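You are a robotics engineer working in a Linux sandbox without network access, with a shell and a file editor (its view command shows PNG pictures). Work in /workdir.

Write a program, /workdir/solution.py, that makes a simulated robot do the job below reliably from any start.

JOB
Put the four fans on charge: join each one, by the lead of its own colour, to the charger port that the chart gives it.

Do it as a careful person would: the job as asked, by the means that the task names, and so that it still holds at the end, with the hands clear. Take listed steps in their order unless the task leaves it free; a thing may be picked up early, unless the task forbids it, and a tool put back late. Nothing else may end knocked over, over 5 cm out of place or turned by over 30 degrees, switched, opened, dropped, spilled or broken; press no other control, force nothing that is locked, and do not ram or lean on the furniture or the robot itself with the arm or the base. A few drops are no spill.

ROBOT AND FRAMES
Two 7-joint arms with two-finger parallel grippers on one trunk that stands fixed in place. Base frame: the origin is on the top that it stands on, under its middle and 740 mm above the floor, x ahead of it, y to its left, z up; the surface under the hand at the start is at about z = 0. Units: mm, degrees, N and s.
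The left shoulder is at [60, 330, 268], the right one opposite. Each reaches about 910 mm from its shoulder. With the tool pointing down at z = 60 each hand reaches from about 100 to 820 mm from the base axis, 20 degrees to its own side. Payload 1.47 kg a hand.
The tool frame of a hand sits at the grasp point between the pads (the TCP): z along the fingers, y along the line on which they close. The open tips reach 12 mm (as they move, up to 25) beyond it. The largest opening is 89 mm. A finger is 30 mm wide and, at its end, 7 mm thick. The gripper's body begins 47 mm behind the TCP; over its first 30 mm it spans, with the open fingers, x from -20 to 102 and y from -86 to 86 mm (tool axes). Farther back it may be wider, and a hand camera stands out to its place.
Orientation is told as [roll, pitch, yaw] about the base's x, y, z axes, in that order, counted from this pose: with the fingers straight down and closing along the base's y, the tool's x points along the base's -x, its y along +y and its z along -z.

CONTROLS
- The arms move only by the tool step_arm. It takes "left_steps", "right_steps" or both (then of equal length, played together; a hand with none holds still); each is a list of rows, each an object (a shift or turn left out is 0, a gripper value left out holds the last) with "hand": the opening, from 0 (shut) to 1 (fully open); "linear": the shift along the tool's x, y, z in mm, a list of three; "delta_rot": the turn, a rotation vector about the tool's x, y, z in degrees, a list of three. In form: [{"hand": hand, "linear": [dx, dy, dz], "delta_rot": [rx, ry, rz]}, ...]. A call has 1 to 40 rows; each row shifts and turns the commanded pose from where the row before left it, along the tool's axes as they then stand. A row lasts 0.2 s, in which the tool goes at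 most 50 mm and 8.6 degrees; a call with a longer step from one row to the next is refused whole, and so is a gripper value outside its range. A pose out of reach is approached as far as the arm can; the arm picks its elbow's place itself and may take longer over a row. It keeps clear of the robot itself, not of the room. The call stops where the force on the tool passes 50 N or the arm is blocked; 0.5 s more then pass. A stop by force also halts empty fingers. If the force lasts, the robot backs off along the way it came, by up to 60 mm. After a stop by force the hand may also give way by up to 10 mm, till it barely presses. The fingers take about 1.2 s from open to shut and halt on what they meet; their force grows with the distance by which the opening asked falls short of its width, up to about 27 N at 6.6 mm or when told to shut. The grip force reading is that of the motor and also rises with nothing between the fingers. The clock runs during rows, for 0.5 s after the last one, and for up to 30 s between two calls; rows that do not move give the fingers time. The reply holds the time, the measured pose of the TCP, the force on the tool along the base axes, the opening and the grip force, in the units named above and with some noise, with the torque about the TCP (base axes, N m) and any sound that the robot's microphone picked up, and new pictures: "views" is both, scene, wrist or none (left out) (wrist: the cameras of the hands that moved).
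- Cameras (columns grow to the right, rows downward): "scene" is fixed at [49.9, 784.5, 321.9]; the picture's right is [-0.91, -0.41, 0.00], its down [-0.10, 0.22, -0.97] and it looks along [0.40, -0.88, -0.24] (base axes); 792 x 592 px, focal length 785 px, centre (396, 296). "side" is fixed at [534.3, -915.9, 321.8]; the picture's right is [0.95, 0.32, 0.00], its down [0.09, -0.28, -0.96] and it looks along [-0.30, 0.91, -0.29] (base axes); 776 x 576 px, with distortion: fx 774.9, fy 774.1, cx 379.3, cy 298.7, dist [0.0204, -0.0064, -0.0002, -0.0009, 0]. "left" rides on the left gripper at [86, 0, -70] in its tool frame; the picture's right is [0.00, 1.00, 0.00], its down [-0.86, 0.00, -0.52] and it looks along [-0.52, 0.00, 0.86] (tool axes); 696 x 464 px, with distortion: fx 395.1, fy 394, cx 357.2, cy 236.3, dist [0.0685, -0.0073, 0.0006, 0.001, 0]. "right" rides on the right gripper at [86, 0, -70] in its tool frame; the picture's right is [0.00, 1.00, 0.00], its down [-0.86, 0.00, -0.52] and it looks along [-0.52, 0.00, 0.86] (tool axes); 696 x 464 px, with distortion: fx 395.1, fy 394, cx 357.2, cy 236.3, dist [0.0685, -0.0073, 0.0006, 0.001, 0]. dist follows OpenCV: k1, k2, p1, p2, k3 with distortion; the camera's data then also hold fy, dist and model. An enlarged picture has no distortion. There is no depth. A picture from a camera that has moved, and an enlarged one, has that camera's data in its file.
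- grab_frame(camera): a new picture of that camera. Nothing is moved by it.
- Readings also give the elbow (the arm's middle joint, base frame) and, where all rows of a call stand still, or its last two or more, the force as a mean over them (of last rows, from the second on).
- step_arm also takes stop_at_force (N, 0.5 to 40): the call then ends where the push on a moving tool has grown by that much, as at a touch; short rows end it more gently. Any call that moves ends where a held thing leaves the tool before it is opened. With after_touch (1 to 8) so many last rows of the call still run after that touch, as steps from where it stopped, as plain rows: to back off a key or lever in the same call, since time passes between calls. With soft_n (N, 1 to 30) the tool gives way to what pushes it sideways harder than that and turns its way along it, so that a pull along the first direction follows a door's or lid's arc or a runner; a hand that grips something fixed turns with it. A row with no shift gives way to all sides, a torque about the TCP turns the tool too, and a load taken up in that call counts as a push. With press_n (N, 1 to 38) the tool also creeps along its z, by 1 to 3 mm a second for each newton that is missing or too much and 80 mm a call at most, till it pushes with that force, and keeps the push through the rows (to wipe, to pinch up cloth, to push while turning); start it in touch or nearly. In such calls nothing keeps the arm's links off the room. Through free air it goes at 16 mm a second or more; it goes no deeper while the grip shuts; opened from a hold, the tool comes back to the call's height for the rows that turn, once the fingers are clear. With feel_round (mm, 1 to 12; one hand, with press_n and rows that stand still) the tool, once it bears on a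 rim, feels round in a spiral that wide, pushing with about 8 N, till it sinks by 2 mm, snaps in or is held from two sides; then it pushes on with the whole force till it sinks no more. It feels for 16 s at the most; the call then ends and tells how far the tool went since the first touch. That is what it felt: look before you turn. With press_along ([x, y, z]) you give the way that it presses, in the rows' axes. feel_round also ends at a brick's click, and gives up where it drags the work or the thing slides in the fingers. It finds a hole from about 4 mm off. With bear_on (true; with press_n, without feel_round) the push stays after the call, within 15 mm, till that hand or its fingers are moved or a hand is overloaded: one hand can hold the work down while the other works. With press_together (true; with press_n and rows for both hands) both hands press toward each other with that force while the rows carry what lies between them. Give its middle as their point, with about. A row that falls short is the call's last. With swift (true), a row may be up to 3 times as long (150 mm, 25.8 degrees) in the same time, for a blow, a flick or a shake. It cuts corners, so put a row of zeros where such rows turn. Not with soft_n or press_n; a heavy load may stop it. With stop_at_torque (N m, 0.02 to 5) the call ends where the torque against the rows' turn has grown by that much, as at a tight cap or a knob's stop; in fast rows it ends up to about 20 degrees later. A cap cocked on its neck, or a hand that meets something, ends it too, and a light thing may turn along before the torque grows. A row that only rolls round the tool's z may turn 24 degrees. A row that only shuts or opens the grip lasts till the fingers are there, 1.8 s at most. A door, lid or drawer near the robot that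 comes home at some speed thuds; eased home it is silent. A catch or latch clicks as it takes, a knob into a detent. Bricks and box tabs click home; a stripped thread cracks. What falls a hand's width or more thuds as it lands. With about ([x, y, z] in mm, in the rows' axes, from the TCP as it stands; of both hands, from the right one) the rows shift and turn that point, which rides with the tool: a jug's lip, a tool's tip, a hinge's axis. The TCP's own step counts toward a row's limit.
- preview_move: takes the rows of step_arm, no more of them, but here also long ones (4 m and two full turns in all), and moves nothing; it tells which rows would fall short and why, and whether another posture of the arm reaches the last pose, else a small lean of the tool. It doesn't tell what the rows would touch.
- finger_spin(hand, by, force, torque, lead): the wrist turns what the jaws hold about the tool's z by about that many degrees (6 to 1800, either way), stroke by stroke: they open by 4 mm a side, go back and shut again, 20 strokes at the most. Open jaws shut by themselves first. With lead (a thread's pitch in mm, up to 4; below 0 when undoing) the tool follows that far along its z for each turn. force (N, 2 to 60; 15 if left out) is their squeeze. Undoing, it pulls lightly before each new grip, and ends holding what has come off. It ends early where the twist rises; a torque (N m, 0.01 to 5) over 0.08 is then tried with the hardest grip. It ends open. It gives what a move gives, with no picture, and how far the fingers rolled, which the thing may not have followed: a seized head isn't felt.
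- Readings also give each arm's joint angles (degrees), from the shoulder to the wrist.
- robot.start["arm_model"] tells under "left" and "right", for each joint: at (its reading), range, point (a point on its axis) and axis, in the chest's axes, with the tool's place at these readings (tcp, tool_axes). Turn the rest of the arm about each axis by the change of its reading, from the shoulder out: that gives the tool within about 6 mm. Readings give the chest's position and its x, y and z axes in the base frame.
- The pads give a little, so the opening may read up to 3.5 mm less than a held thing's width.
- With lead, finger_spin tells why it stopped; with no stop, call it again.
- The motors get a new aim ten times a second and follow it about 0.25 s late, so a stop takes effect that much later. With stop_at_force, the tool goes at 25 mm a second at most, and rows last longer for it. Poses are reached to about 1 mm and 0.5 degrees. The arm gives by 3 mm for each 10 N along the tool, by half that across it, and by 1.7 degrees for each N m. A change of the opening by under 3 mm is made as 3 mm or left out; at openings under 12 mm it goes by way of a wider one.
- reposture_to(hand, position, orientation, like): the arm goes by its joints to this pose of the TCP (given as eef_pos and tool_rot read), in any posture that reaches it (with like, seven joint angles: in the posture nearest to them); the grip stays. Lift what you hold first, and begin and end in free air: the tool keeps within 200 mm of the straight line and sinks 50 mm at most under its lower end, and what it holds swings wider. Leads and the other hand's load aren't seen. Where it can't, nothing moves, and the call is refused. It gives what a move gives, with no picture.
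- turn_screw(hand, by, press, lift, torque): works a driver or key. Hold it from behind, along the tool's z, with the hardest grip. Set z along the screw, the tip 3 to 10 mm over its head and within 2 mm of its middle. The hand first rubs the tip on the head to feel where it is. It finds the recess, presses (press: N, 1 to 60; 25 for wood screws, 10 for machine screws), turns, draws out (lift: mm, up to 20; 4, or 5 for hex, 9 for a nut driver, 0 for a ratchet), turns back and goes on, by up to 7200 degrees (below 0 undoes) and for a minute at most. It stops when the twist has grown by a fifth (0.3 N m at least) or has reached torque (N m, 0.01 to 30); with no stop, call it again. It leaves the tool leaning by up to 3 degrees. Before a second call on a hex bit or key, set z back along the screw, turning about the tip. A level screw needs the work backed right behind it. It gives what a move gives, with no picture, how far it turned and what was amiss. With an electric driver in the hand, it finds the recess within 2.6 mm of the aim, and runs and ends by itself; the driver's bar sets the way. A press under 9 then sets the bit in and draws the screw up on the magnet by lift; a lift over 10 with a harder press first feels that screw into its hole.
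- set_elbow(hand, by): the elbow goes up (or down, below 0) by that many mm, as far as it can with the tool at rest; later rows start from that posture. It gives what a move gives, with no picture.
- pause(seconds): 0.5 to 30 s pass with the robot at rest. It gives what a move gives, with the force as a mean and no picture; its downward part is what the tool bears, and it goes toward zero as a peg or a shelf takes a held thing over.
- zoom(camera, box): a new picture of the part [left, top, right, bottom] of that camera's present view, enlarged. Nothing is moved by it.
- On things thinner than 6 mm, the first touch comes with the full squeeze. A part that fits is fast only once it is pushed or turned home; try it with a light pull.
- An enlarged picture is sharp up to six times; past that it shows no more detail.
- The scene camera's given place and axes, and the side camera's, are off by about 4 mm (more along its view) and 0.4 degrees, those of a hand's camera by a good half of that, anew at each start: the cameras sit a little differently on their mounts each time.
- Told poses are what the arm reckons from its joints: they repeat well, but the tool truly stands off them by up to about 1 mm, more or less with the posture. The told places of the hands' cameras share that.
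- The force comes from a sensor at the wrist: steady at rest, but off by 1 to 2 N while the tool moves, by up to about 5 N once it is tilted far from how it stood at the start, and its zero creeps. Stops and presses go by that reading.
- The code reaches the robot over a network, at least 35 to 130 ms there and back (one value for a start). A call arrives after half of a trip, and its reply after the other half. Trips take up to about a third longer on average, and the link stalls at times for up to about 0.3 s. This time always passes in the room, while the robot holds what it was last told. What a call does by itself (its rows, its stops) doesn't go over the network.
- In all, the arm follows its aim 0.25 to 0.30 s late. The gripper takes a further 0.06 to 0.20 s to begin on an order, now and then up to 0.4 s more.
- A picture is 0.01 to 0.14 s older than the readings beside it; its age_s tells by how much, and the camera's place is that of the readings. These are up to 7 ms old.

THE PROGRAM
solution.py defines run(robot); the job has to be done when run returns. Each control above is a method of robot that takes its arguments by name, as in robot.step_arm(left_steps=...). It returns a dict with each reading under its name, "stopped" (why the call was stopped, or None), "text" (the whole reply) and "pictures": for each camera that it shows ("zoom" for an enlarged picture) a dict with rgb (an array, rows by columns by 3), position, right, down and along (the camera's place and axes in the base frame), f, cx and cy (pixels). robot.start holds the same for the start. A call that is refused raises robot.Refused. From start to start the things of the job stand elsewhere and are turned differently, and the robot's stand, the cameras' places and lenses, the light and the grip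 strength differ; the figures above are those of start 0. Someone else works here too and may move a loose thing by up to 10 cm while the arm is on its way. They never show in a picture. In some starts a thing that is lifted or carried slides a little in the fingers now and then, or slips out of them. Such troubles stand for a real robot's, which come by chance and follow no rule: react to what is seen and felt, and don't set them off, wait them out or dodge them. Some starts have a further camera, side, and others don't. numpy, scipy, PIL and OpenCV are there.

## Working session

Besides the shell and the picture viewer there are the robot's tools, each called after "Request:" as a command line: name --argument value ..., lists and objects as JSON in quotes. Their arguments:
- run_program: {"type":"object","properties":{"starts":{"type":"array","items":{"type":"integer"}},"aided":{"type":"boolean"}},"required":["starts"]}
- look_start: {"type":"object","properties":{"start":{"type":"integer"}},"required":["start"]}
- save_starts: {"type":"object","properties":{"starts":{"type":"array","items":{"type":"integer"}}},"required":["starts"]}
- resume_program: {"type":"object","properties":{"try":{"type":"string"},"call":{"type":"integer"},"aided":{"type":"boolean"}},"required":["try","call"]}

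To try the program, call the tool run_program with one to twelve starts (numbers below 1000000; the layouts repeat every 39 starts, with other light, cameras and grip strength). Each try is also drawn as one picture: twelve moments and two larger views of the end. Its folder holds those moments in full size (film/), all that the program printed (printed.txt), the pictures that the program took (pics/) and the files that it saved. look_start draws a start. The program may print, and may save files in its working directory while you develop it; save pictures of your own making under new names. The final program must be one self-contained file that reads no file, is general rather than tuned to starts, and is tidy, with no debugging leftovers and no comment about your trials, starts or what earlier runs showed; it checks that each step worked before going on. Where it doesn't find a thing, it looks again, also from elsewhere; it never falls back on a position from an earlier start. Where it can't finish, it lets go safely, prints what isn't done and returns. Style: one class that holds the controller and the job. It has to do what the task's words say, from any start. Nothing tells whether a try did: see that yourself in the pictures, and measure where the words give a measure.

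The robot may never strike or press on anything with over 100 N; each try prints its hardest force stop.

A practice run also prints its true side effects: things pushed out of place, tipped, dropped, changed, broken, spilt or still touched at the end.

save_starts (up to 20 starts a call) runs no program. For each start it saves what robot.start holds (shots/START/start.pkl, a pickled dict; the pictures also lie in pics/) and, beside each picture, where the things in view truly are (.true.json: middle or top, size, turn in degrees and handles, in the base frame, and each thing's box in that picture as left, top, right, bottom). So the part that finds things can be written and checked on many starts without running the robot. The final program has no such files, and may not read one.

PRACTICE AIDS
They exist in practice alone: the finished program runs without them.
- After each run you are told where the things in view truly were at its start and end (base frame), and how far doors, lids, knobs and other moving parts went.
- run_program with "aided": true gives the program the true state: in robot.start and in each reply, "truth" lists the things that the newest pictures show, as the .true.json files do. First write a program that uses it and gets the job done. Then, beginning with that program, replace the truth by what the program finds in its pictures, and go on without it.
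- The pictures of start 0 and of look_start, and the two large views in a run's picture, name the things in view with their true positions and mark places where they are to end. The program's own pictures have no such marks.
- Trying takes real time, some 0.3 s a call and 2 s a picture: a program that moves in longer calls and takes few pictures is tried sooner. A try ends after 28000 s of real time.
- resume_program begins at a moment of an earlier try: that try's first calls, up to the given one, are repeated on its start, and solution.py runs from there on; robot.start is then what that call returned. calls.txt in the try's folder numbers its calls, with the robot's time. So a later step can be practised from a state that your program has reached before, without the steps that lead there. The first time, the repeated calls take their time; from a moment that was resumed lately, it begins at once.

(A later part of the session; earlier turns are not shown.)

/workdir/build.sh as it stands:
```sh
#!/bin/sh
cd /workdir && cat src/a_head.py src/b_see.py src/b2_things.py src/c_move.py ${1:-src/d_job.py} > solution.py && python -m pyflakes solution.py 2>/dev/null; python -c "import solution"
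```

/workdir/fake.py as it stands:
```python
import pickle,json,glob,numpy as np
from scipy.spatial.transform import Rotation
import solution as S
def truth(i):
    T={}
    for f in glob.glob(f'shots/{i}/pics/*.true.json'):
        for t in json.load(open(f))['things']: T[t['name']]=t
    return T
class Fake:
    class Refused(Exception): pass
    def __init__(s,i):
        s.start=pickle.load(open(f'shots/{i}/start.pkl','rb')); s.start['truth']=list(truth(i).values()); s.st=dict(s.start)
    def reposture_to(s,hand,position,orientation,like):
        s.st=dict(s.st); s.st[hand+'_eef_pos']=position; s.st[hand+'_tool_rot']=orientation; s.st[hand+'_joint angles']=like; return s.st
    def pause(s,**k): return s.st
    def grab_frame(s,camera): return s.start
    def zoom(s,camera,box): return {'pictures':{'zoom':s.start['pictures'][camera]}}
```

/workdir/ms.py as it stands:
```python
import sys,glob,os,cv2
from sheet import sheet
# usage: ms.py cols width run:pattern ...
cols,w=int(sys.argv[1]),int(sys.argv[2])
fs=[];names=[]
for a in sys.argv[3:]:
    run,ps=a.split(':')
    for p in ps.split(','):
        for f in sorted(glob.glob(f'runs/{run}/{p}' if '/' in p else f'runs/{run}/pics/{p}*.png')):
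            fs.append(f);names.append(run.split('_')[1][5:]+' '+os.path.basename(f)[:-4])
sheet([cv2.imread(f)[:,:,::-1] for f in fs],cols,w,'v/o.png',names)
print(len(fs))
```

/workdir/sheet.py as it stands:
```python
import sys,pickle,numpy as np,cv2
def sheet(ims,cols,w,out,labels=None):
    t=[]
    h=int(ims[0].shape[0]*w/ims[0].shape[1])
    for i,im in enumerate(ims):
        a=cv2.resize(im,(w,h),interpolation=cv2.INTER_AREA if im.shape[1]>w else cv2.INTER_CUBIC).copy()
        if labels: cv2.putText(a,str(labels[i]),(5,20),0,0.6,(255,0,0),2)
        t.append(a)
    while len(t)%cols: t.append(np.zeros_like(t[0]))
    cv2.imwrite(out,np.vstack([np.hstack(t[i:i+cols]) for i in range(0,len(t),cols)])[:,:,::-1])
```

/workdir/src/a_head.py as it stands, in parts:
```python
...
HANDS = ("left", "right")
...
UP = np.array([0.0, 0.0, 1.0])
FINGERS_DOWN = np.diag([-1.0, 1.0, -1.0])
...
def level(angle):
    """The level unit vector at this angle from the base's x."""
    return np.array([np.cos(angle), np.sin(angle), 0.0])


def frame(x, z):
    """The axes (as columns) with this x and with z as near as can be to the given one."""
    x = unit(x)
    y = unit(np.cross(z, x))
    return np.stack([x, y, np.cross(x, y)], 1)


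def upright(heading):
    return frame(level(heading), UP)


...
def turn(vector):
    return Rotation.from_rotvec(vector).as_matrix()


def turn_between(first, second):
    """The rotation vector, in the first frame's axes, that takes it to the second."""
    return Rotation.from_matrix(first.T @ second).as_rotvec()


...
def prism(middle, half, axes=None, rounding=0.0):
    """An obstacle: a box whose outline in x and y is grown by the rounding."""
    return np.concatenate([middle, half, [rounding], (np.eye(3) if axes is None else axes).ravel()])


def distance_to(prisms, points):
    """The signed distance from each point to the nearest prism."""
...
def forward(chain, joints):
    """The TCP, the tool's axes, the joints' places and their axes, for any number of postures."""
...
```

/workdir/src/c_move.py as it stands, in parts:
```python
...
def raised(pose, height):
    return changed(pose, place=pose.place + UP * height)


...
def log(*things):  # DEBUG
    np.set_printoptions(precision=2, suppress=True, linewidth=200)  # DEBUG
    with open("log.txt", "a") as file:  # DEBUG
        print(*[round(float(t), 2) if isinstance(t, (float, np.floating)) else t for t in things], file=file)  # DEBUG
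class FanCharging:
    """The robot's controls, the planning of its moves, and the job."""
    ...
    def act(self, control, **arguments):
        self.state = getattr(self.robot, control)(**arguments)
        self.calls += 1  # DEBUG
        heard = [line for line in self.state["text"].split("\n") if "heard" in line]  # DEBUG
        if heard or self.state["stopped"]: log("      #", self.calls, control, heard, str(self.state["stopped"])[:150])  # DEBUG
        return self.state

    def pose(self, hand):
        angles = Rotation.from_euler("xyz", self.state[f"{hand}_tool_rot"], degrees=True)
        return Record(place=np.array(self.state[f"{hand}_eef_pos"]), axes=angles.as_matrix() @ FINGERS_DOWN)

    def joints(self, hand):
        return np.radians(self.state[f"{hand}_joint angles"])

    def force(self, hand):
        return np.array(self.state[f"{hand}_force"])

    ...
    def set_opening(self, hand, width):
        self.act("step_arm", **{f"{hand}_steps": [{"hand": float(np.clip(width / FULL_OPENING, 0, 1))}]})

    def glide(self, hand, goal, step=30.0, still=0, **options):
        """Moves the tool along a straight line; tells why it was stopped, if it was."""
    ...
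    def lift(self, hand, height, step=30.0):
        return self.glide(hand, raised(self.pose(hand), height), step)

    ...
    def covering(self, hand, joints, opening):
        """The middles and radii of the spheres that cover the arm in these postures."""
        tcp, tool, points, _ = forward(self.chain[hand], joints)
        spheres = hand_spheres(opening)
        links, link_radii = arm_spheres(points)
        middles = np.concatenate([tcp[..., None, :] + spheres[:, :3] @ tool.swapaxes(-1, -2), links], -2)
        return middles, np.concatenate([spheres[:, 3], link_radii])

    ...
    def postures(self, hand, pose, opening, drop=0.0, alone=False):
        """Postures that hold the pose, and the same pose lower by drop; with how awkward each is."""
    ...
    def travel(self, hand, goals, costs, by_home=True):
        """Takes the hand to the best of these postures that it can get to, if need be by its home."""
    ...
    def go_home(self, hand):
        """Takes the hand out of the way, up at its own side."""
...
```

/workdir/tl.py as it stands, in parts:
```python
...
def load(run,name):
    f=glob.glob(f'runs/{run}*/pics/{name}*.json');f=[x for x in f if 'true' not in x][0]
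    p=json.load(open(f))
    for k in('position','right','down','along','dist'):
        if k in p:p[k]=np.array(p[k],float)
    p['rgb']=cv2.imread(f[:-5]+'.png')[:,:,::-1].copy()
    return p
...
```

View /workdir/v/o.png

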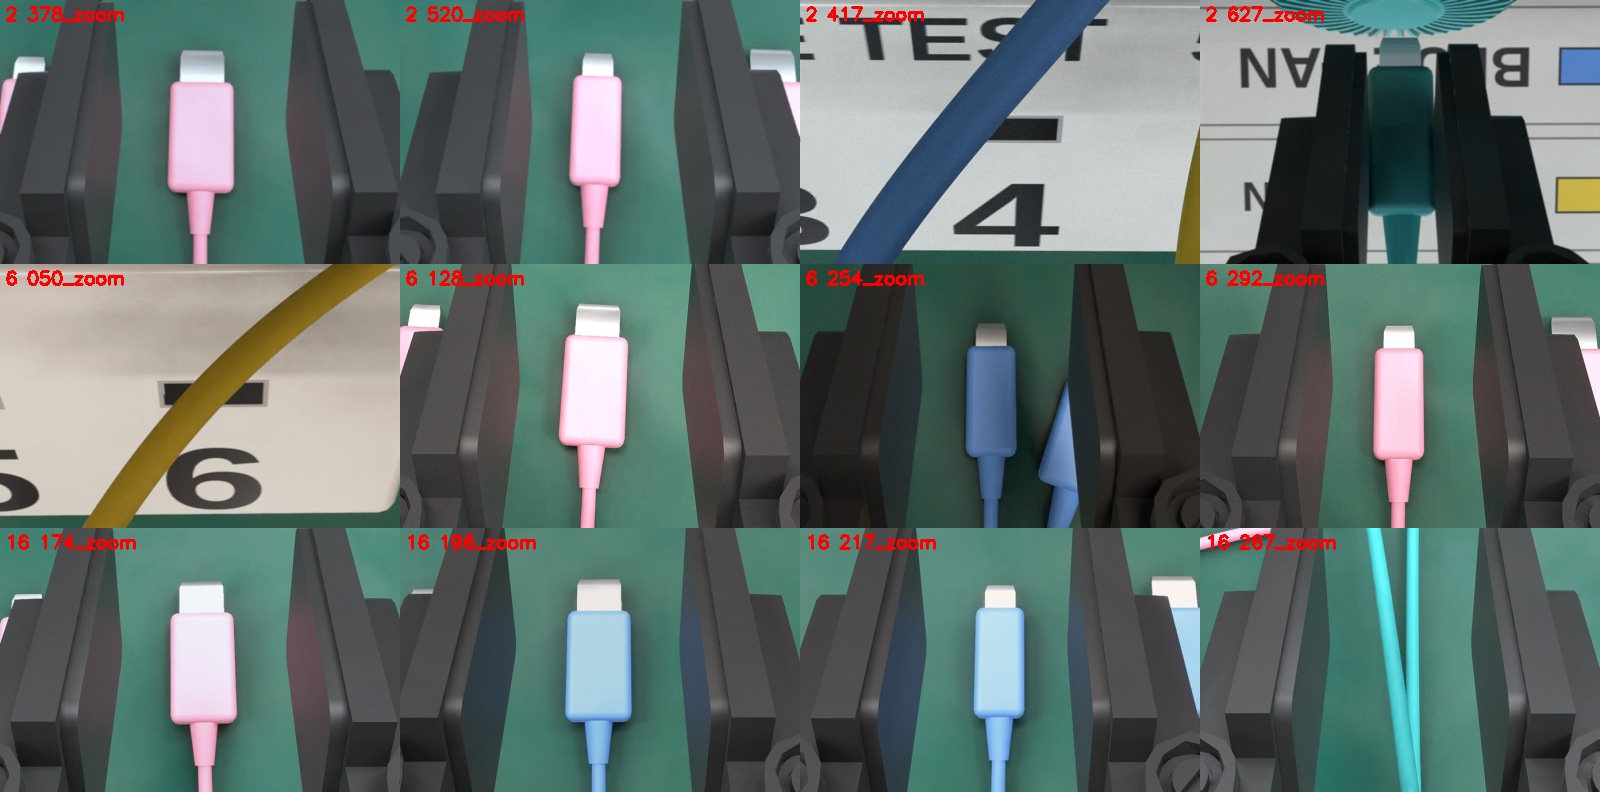

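View /workdir/runs/009_start16/film.png

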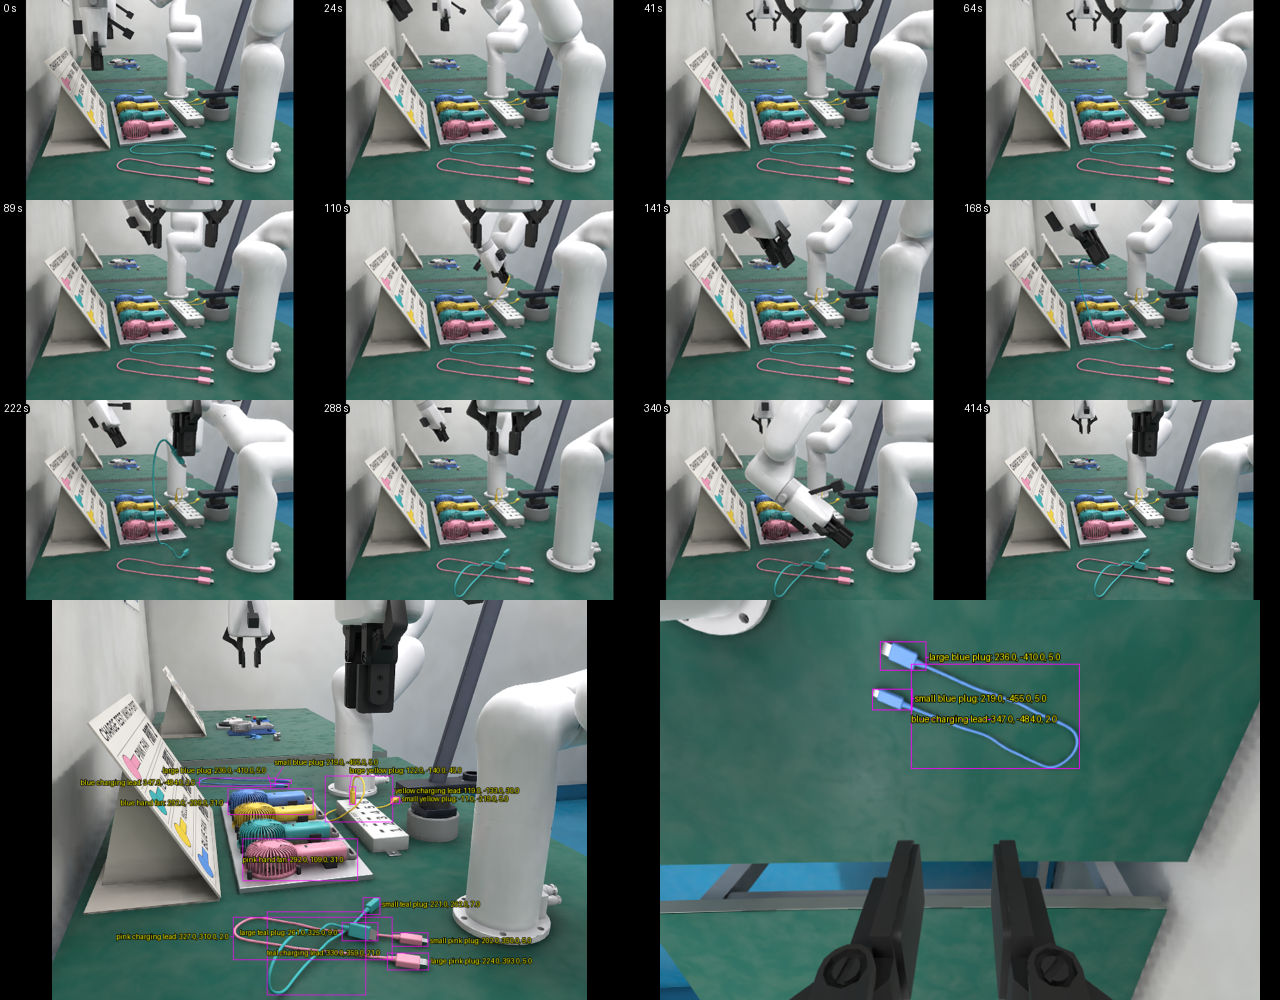

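```bash
cd /workdir && cat m14.py | head -60; cat dv.py; grep -n -B3 -A3 "refused" runs/009_start0/log.txt | grep -v "pic\|held\|tight" | cut -c1-140;  grep -n -B3 -A3 "refused" runs/009_start16/log.txt runs/009_start6/log.txt -h | grep -v "pic\|held\|tight" | cut -c1-140
```

```text
from dv import *
import time,os
def world(s):
    j=S.FanCharging(Fake(s)); T=truth(s)
    k,f=[(k,T[f'{c} hand fan']['centre']) for k,c in enumerate(S.COLOURS) if f'{c} hand fan' in T][0]; x0,yc=f[0]-10,f[1]-159+106*k
    R=S.Record
    fans={c:R(kind='small',colour=c,place=np.array([x0,yc+159-106*k,42.2]),axes=np.eye(3)) for k,c in enumerate(S.COLOURS)}
    ports=[R(kind='large',place=np.array([x0-160,yc+90-36*k,30.]),axes=np.eye(3)) for k in range(6)]
    for c,n in zip(S.COLOURS,(2,1,6,4)): j.sockets[c,'small']=fans[c]; j.sockets[c,'large']=S.changed(ports[n-1],colour=c)
    j.furniture=S.furniture_solids(fans.values(),ports,R(foot=np.array([x0+131,yc,0.]),heading=0.))
    P={}
    for c in S.COLOURS:
        for kind in S.PLUGS:
            t=T.get(f'{kind} {c} plug')
            if t:
                ax=S.upright(np.radians(t['yaw']-90)); P[c,kind]=R(kind=kind,colour=c,flat=True,axes=ax,place=np.array(t['centre'][:2]+[4.5])+ax[:,0]*15)
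    return j,P,x0,yc
if __name__=='__main__':
  S.log=lambda *a:None
  for s in range(29):
    j,P,x0,yc=world(s); o=''; t=time.time()
    for key in [('teal','large'),('yellow','large'),('pink','large'),('blue','large'),('pink','small'),('blue','small'),('teal','small'),('yellow','small')]:
        if key in P:
            pl=next(j.pick_plans(P[key],j.sockets[key]),None)
            if pl:
                ways=''
                for w in (1,-1):
                    g=S.raised(S.compose(S.seated_in(j.sockets[key],w),S.grip_at(pl[1])),95); q,c=j.postures(pl[0],g,17,95,True); ways+=f'{c.min():.1f}/' if len(q) else '-/'
                o+=f' {pl[0][0]}{np.degrees(pl[1]):.0f} {ways}'
            else: o+=f' NONE{key}{P[key].place[:2].round()}'
        j.seated.add(key)
    print(s,x0,yc,o,round(time.time()-t),flush=True)
import glob,json,cv2,numpy as np,pickle
import solution as S
from fake import truth
from sheet import sheet
def pic(f):
    p=json.load(open(f[:-4]+'.json')); p['rgb']=cv2.imread(f)[:,:,::-1].copy(); return S.as_view(p)
def files(run,pat=''): return [f for f in sorted(glob.glob(f'runs/{run}/pics/*.png')) if pat in f.split('/')[-1]]
def save(im,f='v/o.png'): cv2.imwrite(f,im[:,:,::-1])
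np.set_printoptions(precision=2,suppress=True,linewidth=170)
from fake import Fake
def calibrated(run,s):
    """list of (file, hand, view) with white balance and finger calibration"""
    j=S.FanCharging(Fake(s)); out=[]; M={}
    for h in S.HANDS:
        ims=[j.lens[h].rgb]+[pic(f).rgb for f in files(run,h)[1:2]]
        a=np.radians(31.146); nom=S.changed(j.lens[h],rgb=np.max(ims,0),place=np.array([86.,0,-70]),axes=S.frame([0,1,0],[-np.sin(a),0,np.cos(a)]))
        L=S.fitted_lens(nom); M[h]=((L.place-nom.place)@nom.axes,nom.axes.T@L.axes,S.white_balance(ims))
    h='left'
    for f in files(run):
        n=f.split('/')[-1]
        if n.startswith('000'): continue
        if 'left' in n: h='left'
        if 'right' in n: h='right'
        v=pic(f); sh,R,g=M[h]
        out.append((n[:-4],h,S.changed(v,rgb=v.rgb*g,place=v.place+v.axes@sh,axes=v.axes@R)))
    return out
48:   refused right [ 87.  16. -65. 131.  20.  93.  81.] it found no way there; nothing moved
49-      at 39 right 62.2 [ 260. -191.  126.] [ 86.  17. -64. 131.  20.  94.  88.] 2.0 [-0.4  0.4 -1. ]
50-      at 40 right 64.5 [ 293. -139.  156.] [ 62.   3. -36. 128.  18.  86.  18.] 6.0 [-0.4 -0.1 -0.5]
--
294:   refused right [ 52.  32. -37.  90.  26.  99.   8.] it found no way there; nothing moved
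295:   refused right [ 52.  32. -37.  90.  26.  99.   8.] it found no way there; nothing moved
296-      at 246 right 401.4 [ 411. -136.  154.] [ 54.  26. -34. 101.  16.  96.  41.] 3.0 [-0.5 -0.1 -0.3]
297-      at 247 right 402.8 [ 452. -102.  168.] [ 43.  29. -25.  91.  21.  97.  12.] 2.0 [-0.3  0.  -0.2]
131:   refused left [112.   6. -73. 142.  15.  90. 110.] it found no way there; nothing moved
132:   refused left [113.   6. -73. 142.  15.  90. 111.] it found no way there; nothing moved
133:   refused left [110.   7. -71. 142.  15.  91. 110.] it found no way there; nothing moved
134-SETBACK ('teal', 'large') its socket could not be reached
135-== ('teal', 'large') 99 160.6 26.0
136-      at 100 left 163.3 [242. 288. 258.] [ 120.   45. -124.  134.   17.  113.  151.] 0.0 [ 0.1 -0.2 -0.6]
--
410:   refused left [128.   9. -71. 141. -34.  76.  32.] it found no way there; nothing moved
411:   refused left [129.   8. -72. 141. -34.  76.  32.] it found no way there; nothing moved
412:   refused left [129.   8. -72. 141. -34.  76.  32.] it found no way there; nothing moved
413-SETBACK ('teal', 'small') its socket could not be reached
414-== ('teal', 'small') 319 561.9 164.3
415-      at 320 left 564.7 [316. 276. 256.] [ 115.   45. -114.  125.   16.  104.  133.] 3.0 [ 0.3  0.5 -0.3]
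```

```bash
cd /workdir && cat > m15.py <<'E'
from dv import *
import re
def nums(t): return np.array([float(x) for x in re.findall(r'-?\d+\.?\d*',t)])
def cats(j,h,q,opening=25):
    mid,r=j.covering(h,q,opening)
    sol=j.solids
    k=S.HANDS.index(h)
    col=sol[5+4*k:9+4*k]; mast=sol[1:5]
    n=len(r)
    cam=np.zeros(n,bool); cam[n-11:n-8]=True
    arm=np.zeros(n,bool); arm[n-5:]=True
    hand=~cam&~arm
    pts=S.forward(j.chain[h],q)[2]
    out=[]
    for so in (col,mast):
        d=S.distance_to(so,mid)-r
        out+=[d[...,cam].min(),d[...,hand].min(),d[...,arm].min()]
    ua=[np.linalg.norm(mid[...,:-5,:]-(pts[...,1,None,:]*(1-s)+pts[...,2,None,:]*s),axis=-1)-r[:-5]-50 for s in (0.35,0.7)]
    out.append(np.min(ua))
    return np.array(out)
if __name__=='__main__':
  for s in (0,2,6,16):
    j=S.FanCharging(Fake(s)); cur={h:j.joints(h) for h in S.HANDS}; seen=set()
    for l in open(f'runs/009_start{s}/log.txt'):
        if l.startswith('      at'):
            h=l.split()[2]; q=np.radians(nums(l.split('[')[2].split(']')[0])); ok=True
        elif 'refused' in l:
            h=l.split()[1]; q=np.radians(nums(l.split('[')[1].split(']')[0])); ok=False
        else: continue
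        c=cats(j,h,np.linspace(cur[h],q,25)); g=cats(j,h,q)
        tag=(ok,tuple((g//8)))
        if (not ok or c.min()<30) and tag not in seen: print(s,h[0],'ok ' if ok else 'REF',c.round().astype(int),g.round().astype(int),np.degrees(q).astype(int)); seen.add(tag)
        if ok: cur[h]=q
E
python m15.py | sort -k3,3 -s | cut -c1-140 | head -90
```

```text
0 r REF [109 115 115 258 210  80 160] [211 167 131 340 215 198 231] [ 87  16 -65 131  20  93  81]
0 r REF [121 114 115 291 235 148 177] [478 368 120 487 359 234 339] [ 52  32 -37  90  26  99   8]
2 l REF [ 24  37  85 273 213  84  77] [ 35  37  85 273 230  84  77] [ 87  66 -94 156  47 117 145]
2 l REF [ 33  33 101 272 230  62  56] [ 33  33 101 272 230  62  56] [ 85  87 -92 154  49 132 132]
2 l REF [ 40  34  98 279 229  98  75] [ 40  34  98 279 229 102  75] [ 82  69 -89 153  46 121 141]
2 l REF [ 40  26  85 277 231 413 148] [ 40  34  85 278 231 413 148] [  65  -69  -95  158  -29   91 -115]
2 l REF [ 43  38  88 281 231 417 149] [ 43  38  91 281 231 417 149] [  65  -74  -96  157  -32   93 -112]
2 l REF [ 35  35  85 272 229 416 139] [ 35  37  85 272 229 416 139] [ 61 -96 -95 158 -42 105 -97]
2 l REF [ 41  34  91 279 229 417 147] [ 41  34  91 279 229 417 147] [  64  -79  -97  157  -34   96 -108]
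2 l REF [ 36  37  86 275 234 419 141] [ 36  37  86 275 234 419 141] [ 61 -92 -94 158 -41 103 -99]
2 l REF [ 27  29 108 280 232  75  62] [ 43  35 113 280 232  75  62] [ 81  90 -88 150  48 135 128]
2 l REF [ 41  30  72 257 229 350 149] [ 41  36  74 278 229 407 149] [  66  -56  -93  159  -22   85 -125]
2 l REF [  2  29  84 276 230  44  54] [ 20  36  98 276 230  44  54] [ 88  90 -95 155  50 133 123]
2 l REF [ 20  33  95 267 233  39  47] [ 27  33  95 267 233  39  47] [ 88  94 -96 156  50 135 130]
2 l REF [ 34  17  77 266 230 403 145] [ 34  35  77 271 230 409 145] [  62  -77  -92  160  -35   94 -109]
2 l REF [ 11  31  75 266 230  55  69] [ 28  34  75 266 230  55  69] [ 92  70 -99 159  48 118 146]
2 l REF [ 30  32  73 265 227  56  76] [ 30  37  73 265 231  56  76] [  94   65 -100  159   47  114  149]
2 l REF [ 28  31  67 267 229  68  81] [ 28  35  67 267 233  68  82] [  95   58 -102  160   45  109  153]
2 l REF [ 29  16  73 240 228 408 137] [ 29  37  73 265 231 411 137] [ 59 -95 -91 161 -43 104 -97]
2 l REF [ 30  36  77 268 232 415 136] [ 30  36  77 268 232 415 136] [ 59 -99 -92 160 -44 107 -94]
2 l REF [ 17  36  77 273 213  98  87] [ 35  37  77 273 232  98  88] [ 89  55 -96 157  44 109 152]
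2 l REF [ 35  32  84 281 231 130  90] [ 38  32  84 281 232 130  90] [ 82  52 -90 155  42 109 152]
2 l REF [ 40  34  90 279 226 119  87] [ 40  34  90 279 230 119  87] [ 82  58 -89 154  44 113 148]
2 l REF [ 40  34  91 281 232 417 146] [ 40  34  91 281 232 417 146] [  65  -74  -96  157  -32   94 -112]
2 l REF [ 42  37  85 279 230 413 146] [ 42  37  85 279 230 413 149] [  65  -68  -95  158  -29   90 -116]
2 l REF [ 34  35  77 272 227 409 144] [ 34  35  77 272 227 409 144] [  62  -75  -92  160  -33   93 -111]
2 l REF [ 33  34  72 270 226 405 144] [ 33  34  72 270 226 405 144] [  62  -69  -90  161  -29   90 -115]
2 l REF [ 36  36  67 275 235 406 147] [ 36  36  67 275 235 406 147] [  61  -57  -87  161  -24   85 -123]
2 l REF [  8  26  61 265 229  74  86] [ 26  33  61 265 230  74  87] [  98   52 -104  161   43  105  157]
2 l REF [ 28  20  73 239 225 407 136] [ 28  37  73 264 226 408 136] [ 59 -97 -91 161 -43 105 -96]
2 l REF [ 29  35  73 266 233 410 139] [ 29  35  73 266 233 410 139] [  59  -89  -90  161  -41  101 -100]
2 l REF [ 31  35  77 266 229 412 136] [ 31  39  77 266 229 412 136] [  59 -100  -92  160  -44  107  -94]
2 r REF [216 172 119 365 312  96 214] [216 172 137 505 382 326 214] [ 59 -21 -51 116   0 110 123]
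2 r REF [223 164 119 365 312  96 208] [227 164 124 550 426 366 208] [ 54 -39 -45 122 -14 107 117]
2 r REF [219 180 119 365 312  96 215] [219 180 141 499 378 311 215] [ 62 -14 -54 113   4 112 125]
6 l REF [106 115  97 260 185  22 191] [303 198 120 260 186 182 256] [128   9 -71 141 -34  76  32]
6 l REF [106 115  97 259 186  22 191] [304 198 120 259 187 184 256] [129   8 -72 141 -34  76  32]
16 l REF [ 66  59  99 248 151 101 141] [128 107 120 248 151 214 205] [112   6 -73 142  14  90 110]
16 l REF [ 66  59  99 244 147 101 141] [127 107 120 244 147 213 204] [113   6 -73 142  14  90 111]
16 l REF [ 66  59  99 248 150 101 141] [125 102 119 248 150 209 202] [110   7 -71 142  14  91 110]
0 l ok  [183 161 118 189 150  25 197] [187 192 118 189 150  25 197] [112  49 -76 123  35 103 154]
0 l ok  [187 192 118 189 150  25 197] [248 238 123 280 159 148 271] [ 89  27 -56 118  29  98  92]
2 l ok  [ 53  28  98 318 261 120 105] [165  49  98 318 261 421 176] [  71  -38 -100  150   -3   92  -53]
2 l ok  [ 79  25 101 315 262 204 137] [120  44 110 399 271 204 146] [ 68  36 -79 143  25 109  50]
2 l ok  [ 27   6  75 287 233 106  72] [165  45  75 287 233 350 186] [ 72 -18 -90 157   6  82 -48]
2 l ok  [ 48   5  77 260 232 179 145] [ 97  34  84 368 239 179 165] [ 79  34 -90 154  34 101  25]
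2 l ok  [ 47  18  94 315 258  72 112] [166  48  94 315 258 403 178] [ 72 -32 -99 151  -1  91 -46]
2 l ok  [ 79  29  99 309 255 197 142] [101  48 105 395 266 197 151] [ 76  29 -89 147  26 104  69]
2 l ok  [ 15   4  78 293 238 102  88] [140  33  78 319 238 409 175] [ 74 -34 -95 156  -6  84   8]
2 l ok  [ 45  10  71 251 228 223 147] [ 81  36  78 368 239 223 172] [ 83  17 -95 156  27  92  58]
2 l ok  [ 17   8  81 291 237 101  90] [144  37  82 319 237 414 175] [ 75 -37 -96 155  -7  85  10]
2 l ok  [ 91  26  92 316 246 250 141] [ 91  42  96 386 257 250 162] [ 80  10 -92 150  18  96  87]
2 l ok  [ 13   6  78 293 235 111  89] [149  38  82 314 235 413 176] [ 75 -40 -96 155  -9  85   8]
2 r ok  [121 112 118 164  99  26 157] [128 119 118 164  99  26 157] [124  44 -78 135  33 102 155]
2 r ok  [128 119 118 164  99  26 153] [140 141 119 264 209  48 154] [ 138   46 -116  126   25  116  156]
2 r ok  [151 148 118 268 236  11 158] [151 148 118 268 236  11 158] [ 133   57 -123  122   28  123  148]
2 r ok  [115  87 118 268 236  11 149] [115  87 120 442 410  80 156] [ 104   47 -134  133    7  111  131]
6 l ok  [151 151 118 269 236   6 158] [151 151 118 269 236   6 158] [ 132   58 -123  122   29  123  147]
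6 l ok  [ 97  55 118 269 236   5 113] [ 97  55 119 372 298 139 113] [ 84  45 -96 136  19 119 149]
6 l ok  [150 152 118 268 233  25 159] [150 152 118 268 233  27 159] [ 136   53 -123  123   28  119  152]
6 l ok  [117  92 118 268 233  26 143] [117  92 121 435 404 113 143] [  95   44 -131  130   11  116  143]
6 l ok  [152 150 118 266 233  18 159] [152 150 118 266 233  20 159] [ 135   55 -123  122   28  122  150]
6 l ok  [110  82 118 266 233  17 134] [110  82 119 421 385 103 134] [  93   49 -128  131   13  119  139]
6 l ok  [115 133 109 319 253  24 175] [115 133 109 319 253  24 180] [ 128   48 -100  144   18   86  131]
6 l ok  [106 116  97 281 217  22 180] [106 116  97 281 217  22 191] [135  48 -93 150  20  78 126]
6 l ok  [106 116  97 281 217  22 188] [158 171 120 407 344  59 192] [ 115   45 -114  125   16  104  133]
16 r ok  [ 26  63  82 116  56  32  69] [ 94  83  95 116  58  32  86] [ -6 -86  81 155  62 137 156]
16 r ok  [ 23  81  50 116  57  32  73] [101  82  50 194  94 192 180] [ 25 -38  27 163  35  84  72]
16 l ok  [151 150 118 273 241  19 159] [151 150 118 273 241  19 159] [ 134   55 -124  122   28  122  149]
16 l ok  [116  81 118 273 241  17 131] [116  81 119 420 388 100 131] [  94   49 -129  130   12  119  139]
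```

```bash
cd /workdir && sed -n 90,104p runs/009_start16/calls.txt | cut -c1-250; sed -n 60,72p runs/009_start2/calls.txt | cut -c1-250; grep -n -B8 -A2 "refused" runs/009_start2/log.txt | head -16 | cut -c1-150; ls runs/009_start2
```

```text
90 151.7 s pause
91 151.8 s zoom
92 153.2 s step_arm
93 154.2 s step_arm
94 156.7 s step_arm
95 157.5 s step_arm
96 158.7 s step_arm
97 158.8 s zoom
98 160.6 s step_arm
99 160.7 s zoom
100 163.3 s reposture_to
101 164.3 s reposture_to
102 165.3 s pause
103 165.4 s grab_frame
104 168.5 s reposture_to
60 89.6 s pause
61 89.7 s grab_frame
62 100.5 s step_arm
63 103.3 s reposture_to
64 106.9 s reposture_to
65 109.1 s reposture_to
66 110.3 s reposture_to
67 111.2 s reposture_to
68 112.5 s reposture_to
69 113.5 s step_arm
70 115.1 s reposture_to
71 116.4 s reposture_to
72 117.4 s step_arm
73-   seen pink large [139.42 413.07   4.53] -157.89 [0.7  0.59]
74-   seen teal small [162.18 223.29   4.49] -145.1 [0.57 1.  ]
75-   seen teal large [134.65 262.89   4.48] -145.22 [0.99 0.58]
76-   seen yellow small [ 138.68 -172.95    4.51] -144.8 [0.37 0.91]
77-   options 18
78-   plan left 35.0 1.32 [ 87.  66. -94. 156.  47. 117. 145.] [ 84.  -2. -57. 132.  14.  81.  22.]
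79-      at 63 left 103.3 [204. 196. 231.] [ 73.   0. -51. 130.  15. 114. -58.] 5.0 [ 0.1  0.1 -0.2]
80-      at 64 left 106.9 [174. 254. 139.] [ 82.  46. -84. 145.  35. 117.  82.] 0.0 [0.1 0.  0.1]
81:   refused left [ 87.  66. -94. 156.  47. 117. 145.] it found no way there; nothing moved
82-      at 65 left 109.1 [237. 347. 234.] [  82.   55. -120.  137.   28.  120.   95.] 1.0 [ 0.7  0.4 -0.6]
83-      at 66 left 110.3 [282. 414. 303.] [  81.   65. -138.  133.   32.  111.  105.] 2.0 [0.2 0.3 0. ]
84-      at 67 left 111.2 [300. 440. 330.] [  80.   67. -142.  132.   36.  106.  108.] 2.0 [0.1 0.3 0.1]
85-      at 68 left 112.5 [235. 366. 222.] [  82.   67. -126.  143.   32.  117.  125.] 3.0 [ 0.4  0.4 -0.2]
86:   refused left [ 87.  66. -94. 156.  47. 117. 145.] it found no way there; nothing moved
87-   plan left 35.0 1.41 [ 85.  87. -92. 154.  49. 132. 132.] [ 84.  -2. -57. 132.  14.  81.  22.]
88:   refused left [ 85.  87. -92. 154.  49. 132. 132.] it found no way there; nothing moved
calls.txt
film
film.png
log.txt
pics
printed.txt
solution.py
```

```bash
cd /workdir && cat > exp.sh <<'E'
#!/bin/sh
cd /workdir && cat src/d_job.py $1 > /tmp/job.py && ./build.sh /tmp/job.py
E
chmod +x exp.sh; cat > e1.py <<'E'

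def rows_to(now, goal, n):
    shift, twist = goal.place - now.place, turn_between(now.axes, goal.axes)
    return [{"linear": (shift @ now.axes @ turn(twist * i / n) / n).tolist(), "delta_rot": np.degrees(twist / n).tolist()} for i in range(n)]

def run(robot):
    st = robot.start
    import pickle
    base = pickle.load(open("/workdir/shots/%d/start.pkl" % (16 if st["time"] > 150 else 2), "rb"))
    class R:
        start = base
        Refused = robot.Refused
        def __getattr__(self, n): return getattr(robot, n)
    j = FanCharging(R()); j.state = st; h = "left"
    def pose_of(q):
        t, a, _, _ = forward(j.chain[h], np.radians(q)); return Record(place=t, axes=a)
    def rep(p, q=None):
        ang = Rotation.from_matrix(p.axes @ FINGERS_DOWN).as_euler("xyz", degrees=True)
        try:
            j.act("reposture_to", hand=h, position=p.place.tolist(), orientation=ang.tolist(), **({"like": list(q)} if q is not None else {}))
            log("ok", p.place, np.degrees(j.joints(h))); return True
        except robot.Refused as w:
            log("REF", p.place, w); return False
    def prev(p, n=10):
        r = robot.preview_move(left_steps=rows_to(j.pose(h), p, n)); log("prev", r["text"][:600])
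    log(j.pose(h).place, np.degrees(j.joints(h)))
    if st["time"] > 150:
        q = [112, 6, -73, 142, 15, 90, 110]; p = pose_of(q)
        prev(p); rep(p, q)
        for dz in (30, 30, 30):
            j.lift(h, dz)
            if rep(p, q): break
        j.glide(h, p); log("glide", j.pose(h).place - p.place, np.degrees(j.joints(h)))
    else:
        q = [87, 66, -94, 156, 47, 117, 145]; p = pose_of(q)
        prev(p); prev(raised(p, -70))
        for dz in (90, 60, 40, 20, 0):
            rep(raised(p, dz), q)
        j.glide(h, p); log("glide", j.pose(h).place - p.place, np.degrees(j.joints(h)))
        j.glide(h, raised(p, -55)); log("glide", j.pose(h).place - p.place, np.degrees(j.joints(h)), j.force(h))
E
./exp.sh e1.py
```

```text
(no output)
```

Request:
resume_program --try "009_start2" --call 64

```text
start 2: the program ran to its end; ended at 114 s after 9 calls; force stops 0; side effects: none; picture: runs/010_start2/film.png
truly, at the start (base frame, mm): pink charging lead middle [281.0, 445.0, 2.0]; large pink plug middle [152.0, 417.0, 5.0], turned -67.0 degrees; small pink plug middle [171.0, 373.0, 5.0], turned -67.0 degrees; teal charging lead middle [267.0, 325.0, 2.0]; large teal plug middle [146.0, 270.0, 5.0], turned -55.0 degrees; small teal plug middle [175.0, 231.0, 5.0], turned -55.0 degrees; yellow charging lead middle [239.0, -70.0, 14.0]; large yellow plug middle [123.0, -127.0, 5.0], turned -54.0 degrees; small yellow plug middle [152.0, -165.0, 5.0], turned -54.0 degrees; blue charging lead middle [492.0, -275.0, 2.0]; large blue plug middle [364.0, -237.0, 5.0], turned -96.0 degrees; small blue plug middle [361.0, -285.0, 5.0], turned -96.0 degrees; pink hand fan middle [442.0, 209.0, 31.0], turned -90.0 degrees; teal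 hand fan middle [442.0, 103.0, 31.0], turned -90.0 degrees; blue hand fan middle [442.0, -109.0, 31.0], turned -90.0 degrees; yellow hand fan middle [442.0, -3.0, 31.0], turned -90.0 degrees
truly, at the end (base frame, mm): pink charging lead middle [281.0, 445.0, 2.0]; large pink plug middle [152.0, 417.0, 5.0], turned -67.0 degrees; small pink plug middle [171.0, 373.0, 5.0], turned -67.0 degrees; teal charging lead middle [267.0, 325.0, 2.0]; large teal plug middle [146.0, 270.0, 5.0], turned -55.0 degrees; small teal plug middle [175.0, 231.0, 5.0], turned -55.0 degrees; yellow charging lead middle [294.0, -54.0, 43.0]; large yellow plug middle [272.0, -40.0, 45.0], turned -90.0 degrees; small yellow plug middle [152.0, -165.0, 5.0], turned -54.0 degrees; blue charging lead middle [492.0, -275.0, 2.0]; large blue plug middle [364.0, -237.0, 5.0], turned -96.0 degrees; small blue plug middle [361.0, -285.0, 5.0], turned -96.0 degrees; pink hand fan middle [442.0, 209.0, 31.0], turned -90.0 degrees; teal hand fan middle [442.0, 103.0, 31.0], turned -90.0 degrees; yellow hand fan middle [442.0, -3.0, 31.0], turned -90.0 degrees
```

Request:
resume_program --try "009_start16" --call 98

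```text
start 16: the program ran to its end; ended at 166 s after 9 calls; force stops 1, the hardest at 50 N; side effects: cr teal lead a is still touched; picture: runs/011_start16/film.png
truly, at the start (base frame, mm): pink charging lead middle [327.0, 310.0, 2.0]; large pink plug middle [224.0, 393.0, 5.0], turned -118.0 degrees; small pink plug middle [202.0, 350.0, 5.0], turned -118.0 degrees; teal charging lead middle [275.0, 216.0, 2.0]; large teal plug middle [171.0, 282.0, 5.0], turned -128.0 degrees; small teal plug middle [143.0, 244.0, 5.0], turned -128.0 degrees; yellow charging lead middle [92.0, -207.0, 2.0]; large yellow plug middle [-38.0, -182.0, 5.0], turned -55.0 degrees; small yellow plug middle [-9.0, -221.0, 5.0], turned -55.0 degrees; blue charging lead middle [347.0, -484.0, 2.0]; large blue plug middle [236.0, -410.0, 5.0], turned -113.0 degrees; small blue plug middle [219.0, -455.0, 5.0], turned -113.0 degrees; port chart middle [515.0, -28.0, 133.0], turned -91.0 degrees; pink hand fan middle [292.0, 109.0, 31.0], turned -90.0 degrees; teal hand fan middle [292.0, 3.0, 31.0], turned -90.0 degrees; blue hand fan middle [292.0, -209.0, 31.0], turned -90.0 degrees
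truly, at the end (base frame, mm): pink charging lead middle [327.0, 310.0, 2.0]; large pink plug middle [224.0, 393.0, 5.0], turned -118.0 degrees; small pink plug middle [202.0, 350.0, 5.0], turned -118.0 degrees; teal charging lead middle [232.0, 158.0, 42.0]; large teal plug middle [145.0, 177.0, 102.0], turned -178.0 degrees; small teal plug middle [140.0, 243.0, 5.0], turned -150.0 degrees; yellow charging lead middle [119.0, -133.0, 30.0]; large yellow plug middle [122.0, -140.0, 45.0], turned 90.0 degrees; small yellow plug middle [-11.0, -219.0, 5.0], turned -41.0 degrees; blue charging lead middle [347.0, -484.0, 2.0]; large blue plug middle [236.0, -410.0, 5.0], turned -113.0 degrees; small blue plug middle [219.0, -455.0, 5.0], turned -113.0 degrees; pink hand fan middle [292.0, 109.0, 31.0], turned -90.0 degrees; teal hand fan middle [292.0, 3.0, 31.0], turned -90.0 degrees; yellow hand fan middle [292.0, -103.0, 31.0], turned -90.0 degrees; blue hand fan middle [292.0, -209.0, 31.0], turned -90.0 degrees
```

```bash
cd /workdir && cat runs/010_start2/log.txt runs/011_start16/log.txt | cut -c1-700
```

```text
[173.6 254.3 138.5] [ 81.6  45.2 -84.1 144.8  34.7 117.   82.5]
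prev every row is in reach
prev every row is in reach
ok [161.35 278.98 186.52] [  86.7   77.5 -110.4  150.4   31.4  134.   134.7]
ok [161.35 278.98 156.52] [  87.    76.7 -104.9  152.5   37.1  130.6  136.6]
ok [161.35 278.98 136.52] [  89.3   67.4 -102.7  154.7   40.2  122.6  144.5]
ok [161.35 278.98 116.52] [ 88.   68.8 -98.3 155.4  43.8 121.2 143.3]
REF [161.35 278.98  96.52] it found no way there; nothing moved
glide [-0.45  0.22  4.88] [ 86.9  68.8 -94.8 155.7  46.6 119.5 143.2]
glide [-0.35  0.32  4.98] [ 87.   68.9 -94.9 155.8  46.6 119.5 143.2] [0.  0.2 0.2]
[183.4 272.9  98.3] [123.1  30.1 -87.9 149.3  15.1  87.4 152.6]
prev every row is in reach
REF [168.03 178.62 120.84] it found no way there; nothing moved
REF [168.03 178.62 120.84] it found no way there; nothing moved
REF [168.03 178.62 120.84] it found no way there; nothing moved
REF [168.03 178.62 120.84] it found no way there; nothing moved
glide [-0.03 -0.52  0.16] [ 142.6   -7.3 -103.4  142.4    7.4   87.6  120.2]
```

```bash
cd /workdir && cat > e1.py <<'E'

def rows_to(now, goal, n):
    shift, twist = goal.place - now.place, turn_between(now.axes, goal.axes)
    return [{"linear": (shift @ now.axes @ turn(twist * i / n) / n).tolist(), "delta_rot": np.degrees(twist / n).tolist()} for i in range(n)]

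def run(robot):
    st = robot.start
    import pickle
    base = pickle.load(open("/workdir/shots/%d/start.pkl" % (16 if st["time"] > 150 else 2), "rb"))
    class R:
        start = base
        Refused = robot.Refused
        def __getattr__(self, n): return getattr(robot, n)
    j = FanCharging(R()); j.state = st; h = "left"
    def pose_of(q):
        t, a, _, _ = forward(j.chain[h], np.radians(q)); return Record(place=t, axes=a)
    def rep(p, q=None):
        ang = Rotation.from_matrix(p.axes @ FINGERS_DOWN).as_euler("xyz", degrees=True)
        try:
            j.act("reposture_to", hand=h, position=p.place.tolist(), orientation=ang.tolist(), **({"like": list(q)} if q is not None else {}))
            log("ok", p.place, np.degrees(j.joints(h))); return True
        except robot.Refused as w:
            log("REF", p.place, w); return False
    def txt(): log([l for l in j.state["text"].split("\n") if not l.startswith(("left", "right", "chest", "time"))], j.state["stopped"])
    q = [87, 66, -94, 156, 47, 117, 145]; p = pose_of(q)
    rep(raised(p, 20), q)
    j.glide(h, raised(p, -55)); log("glide", j.pose(h).place - p.place, np.degrees(j.joints(h)), j.force(h)); txt()
    for cam in ("scene", "left"): robot.grab_frame(camera=cam)
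    for by in (60, 60, 60):
        j.act("set_elbow", hand=h, by=by); txt()
        j.glide(h, raised(p, -55)); log("glide", j.pose(h).place - p.place, np.degrees(j.joints(h)), j.force(h)); txt()
    robot.grab_frame(camera="scene")
E
./exp.sh e1.py
```

```text
(no output)
```

Request:
resume_program --try "009_start2" --call 64

```text
start 2: the program ran to its end; ended at 116 s after 11 calls; force stops 0; side effects: none; picture: runs/012_start2/film.png
truly, at the start (base frame, mm): pink charging lead middle [281.0, 445.0, 2.0]; large pink plug middle [152.0, 417.0, 5.0], turned -67.0 degrees; small pink plug middle [171.0, 373.0, 5.0], turned -67.0 degrees; teal charging lead middle [267.0, 325.0, 2.0]; large teal plug middle [146.0, 270.0, 5.0], turned -55.0 degrees; small teal plug middle [175.0, 231.0, 5.0], turned -55.0 degrees; yellow charging lead middle [239.0, -70.0, 14.0]; large yellow plug middle [123.0, -127.0, 5.0], turned -54.0 degrees; small yellow plug middle [152.0, -165.0, 5.0], turned -54.0 degrees; blue charging lead middle [492.0, -275.0, 2.0]; large blue plug middle [364.0, -237.0, 5.0], turned -96.0 degrees; small blue plug middle [361.0, -285.0, 5.0], turned -96.0 degrees; pink hand fan middle [442.0, 209.0, 31.0], turned -90.0 degrees; teal hand fan middle [442.0, 103.0, 31.0], turned -90.0 degrees; blue hand fan middle [442.0, -109.0, 31.0], turned -90.0 degrees; yellow hand fan middle [442.0, -3.0, 31.0], turned -90.0 degrees
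truly, at the end (base frame, mm): pink charging lead middle [281.0, 445.0, 2.0]; large pink plug middle [152.0, 417.0, 5.0], turned -67.0 degrees; small pink plug middle [171.0, 373.0, 5.0], turned -67.0 degrees; teal charging lead middle [267.0, 325.0, 2.0]; large teal plug middle [146.0, 270.0, 5.0], turned -55.0 degrees; small teal plug middle [175.0, 231.0, 5.0], turned -55.0 degrees; yellow charging lead middle [294.0, -54.0, 43.0]; large yellow plug middle [272.0, -40.0, 45.0], turned -90.0 degrees; small yellow plug middle [152.0, -165.0, 5.0], turned -54.0 degrees; blue charging lead middle [492.0, -275.0, 2.0]; large blue plug middle [364.0, -237.0, 5.0], turned -96.0 degrees; small blue plug middle [361.0, -285.0, 5.0], turned -96.0 degrees; pink hand fan middle [442.0, 209.0, 31.0], turned -90.0 degrees; teal hand fan middle [442.0, 103.0, 31.0], turned -90.0 degrees; yellow hand fan middle [442.0, -3.0, 31.0], turned -90.0 degrees
```

```bash
cd /workdir && cat runs/012_start2/log.txt | cut -c1-500; python ms.py 3 530 "012_start2:*_scene,*_left"
```

```text
ok [161.35 278.98 116.52] [ 88.2  67.2 -98.3 155.4  43.6 120.2 144.6]
glide [-0.25 -0.18  6.28] [ 87.1  67.1 -95.1 155.7  46.  118.6 144.2] [ 0.5  0.4 -0.2]
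[] None
[] None
glide [-0.45 -0.08  5.08] [ 88.8  56.3 -96.7 157.   43.9 111.1 151.1] [-0.1  0.1 -0.2]
[] None
[] None
glide [-0.55 -0.08  5.18] [  92.4   42.2 -100.8  158.5   39.4  101.9  160.2] [0.2 0.3 0. ]
[] None
[] None
glide [-0.55 -0.08  5.18] [  98.8   29.5 -108.2  159.8   33.9   94.3  169.1] [ 0.2  0.2 -0.2]
[] None
3
```

View /workdir/v/o.png

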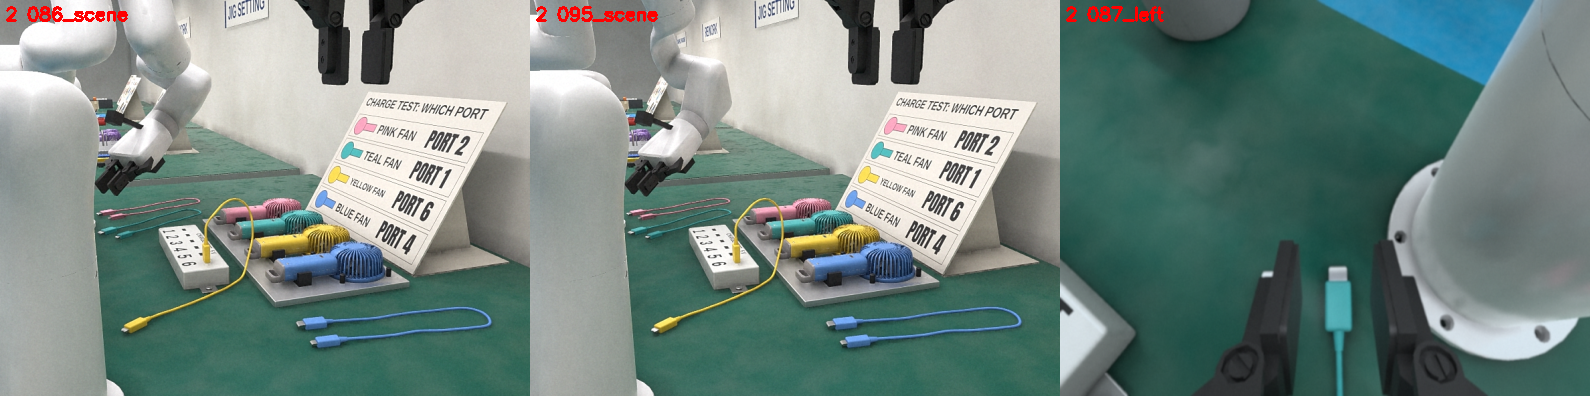

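```bash
cd /workdir && cat > e2.py <<'E'

def run(robot):
    import pickle, itertools
    st = robot.start
    sig = [s for s in range(29) if pickle.load(open("/workdir/shots/%d/start.pkl" % s, "rb"))["left_eef_pos"] == st["left_eef_pos"]][0]
    part = [1, 3, 4, 7, 9, 12].index(sig)
    j = FanCharging(robot); h = "left"
    j.furniture = [prism([550, 0, 0], [330, 330, 60]), prism([900, 0, 0], [340, 2000, 2000])]
    j.go_home("right"); j.set_opening(h, 29)
    tests = []
    for centre, azs in (((60, 330), (-90, -45, 0, 45, 90)), ((0, 0), (45, 90))):
        for az, psi, tilt, z in itertools.product(azs, (0, 50, -50, 90, -90), (35, 90), (32, 100)):
            if z == 100 and (az not in (-45, 45)): continue
            tests.append((centre, az, psi, tilt, z))
    for centre, az, psi, tilt, z in tests[part::6]:
        out = level(np.radians(az)); t = np.radians(tilt)
        axes = upright(np.radians(az + 180 + psi)) @ frame([np.sin(t), 0, np.cos(t)], [np.cos(t), 0, -np.sin(t)])
        if tilt == 90: axes = turn(UP * np.pi) @ axes
        c = np.array([*centre, z], float)
        ok = False
        for r0 in (165, 190):
            p = Record(place=c + out * r0, axes=axes)
            q, cost = j.postures(h, raised(p, 60), 29, 60)
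            if len(q) and j.travel(h, q, cost, by_home=False): ok = True; break
        if not ok:
            log("RES none", centre, az, psi, tilt, z); continue
        j.glide(h, p)
        a = j.pose(h).place - p.place
        j.glide(h, Record(place=c + out * 70, axes=axes), step=4, stop_at_force=6)
        now = j.pose(h)
        log("RES", centre, az, psi, tilt, z, "|", a.round(), round(float(np.hypot(*(now.place - c)[:2])), 1), "|", now.place, np.degrees(j.joints(h)).round(1), bool(j.state["stopped"]))
        j.glide(h, p); j.lift(h, 100)
E
./exp.sh e2.py
```

```text
(no output)
```

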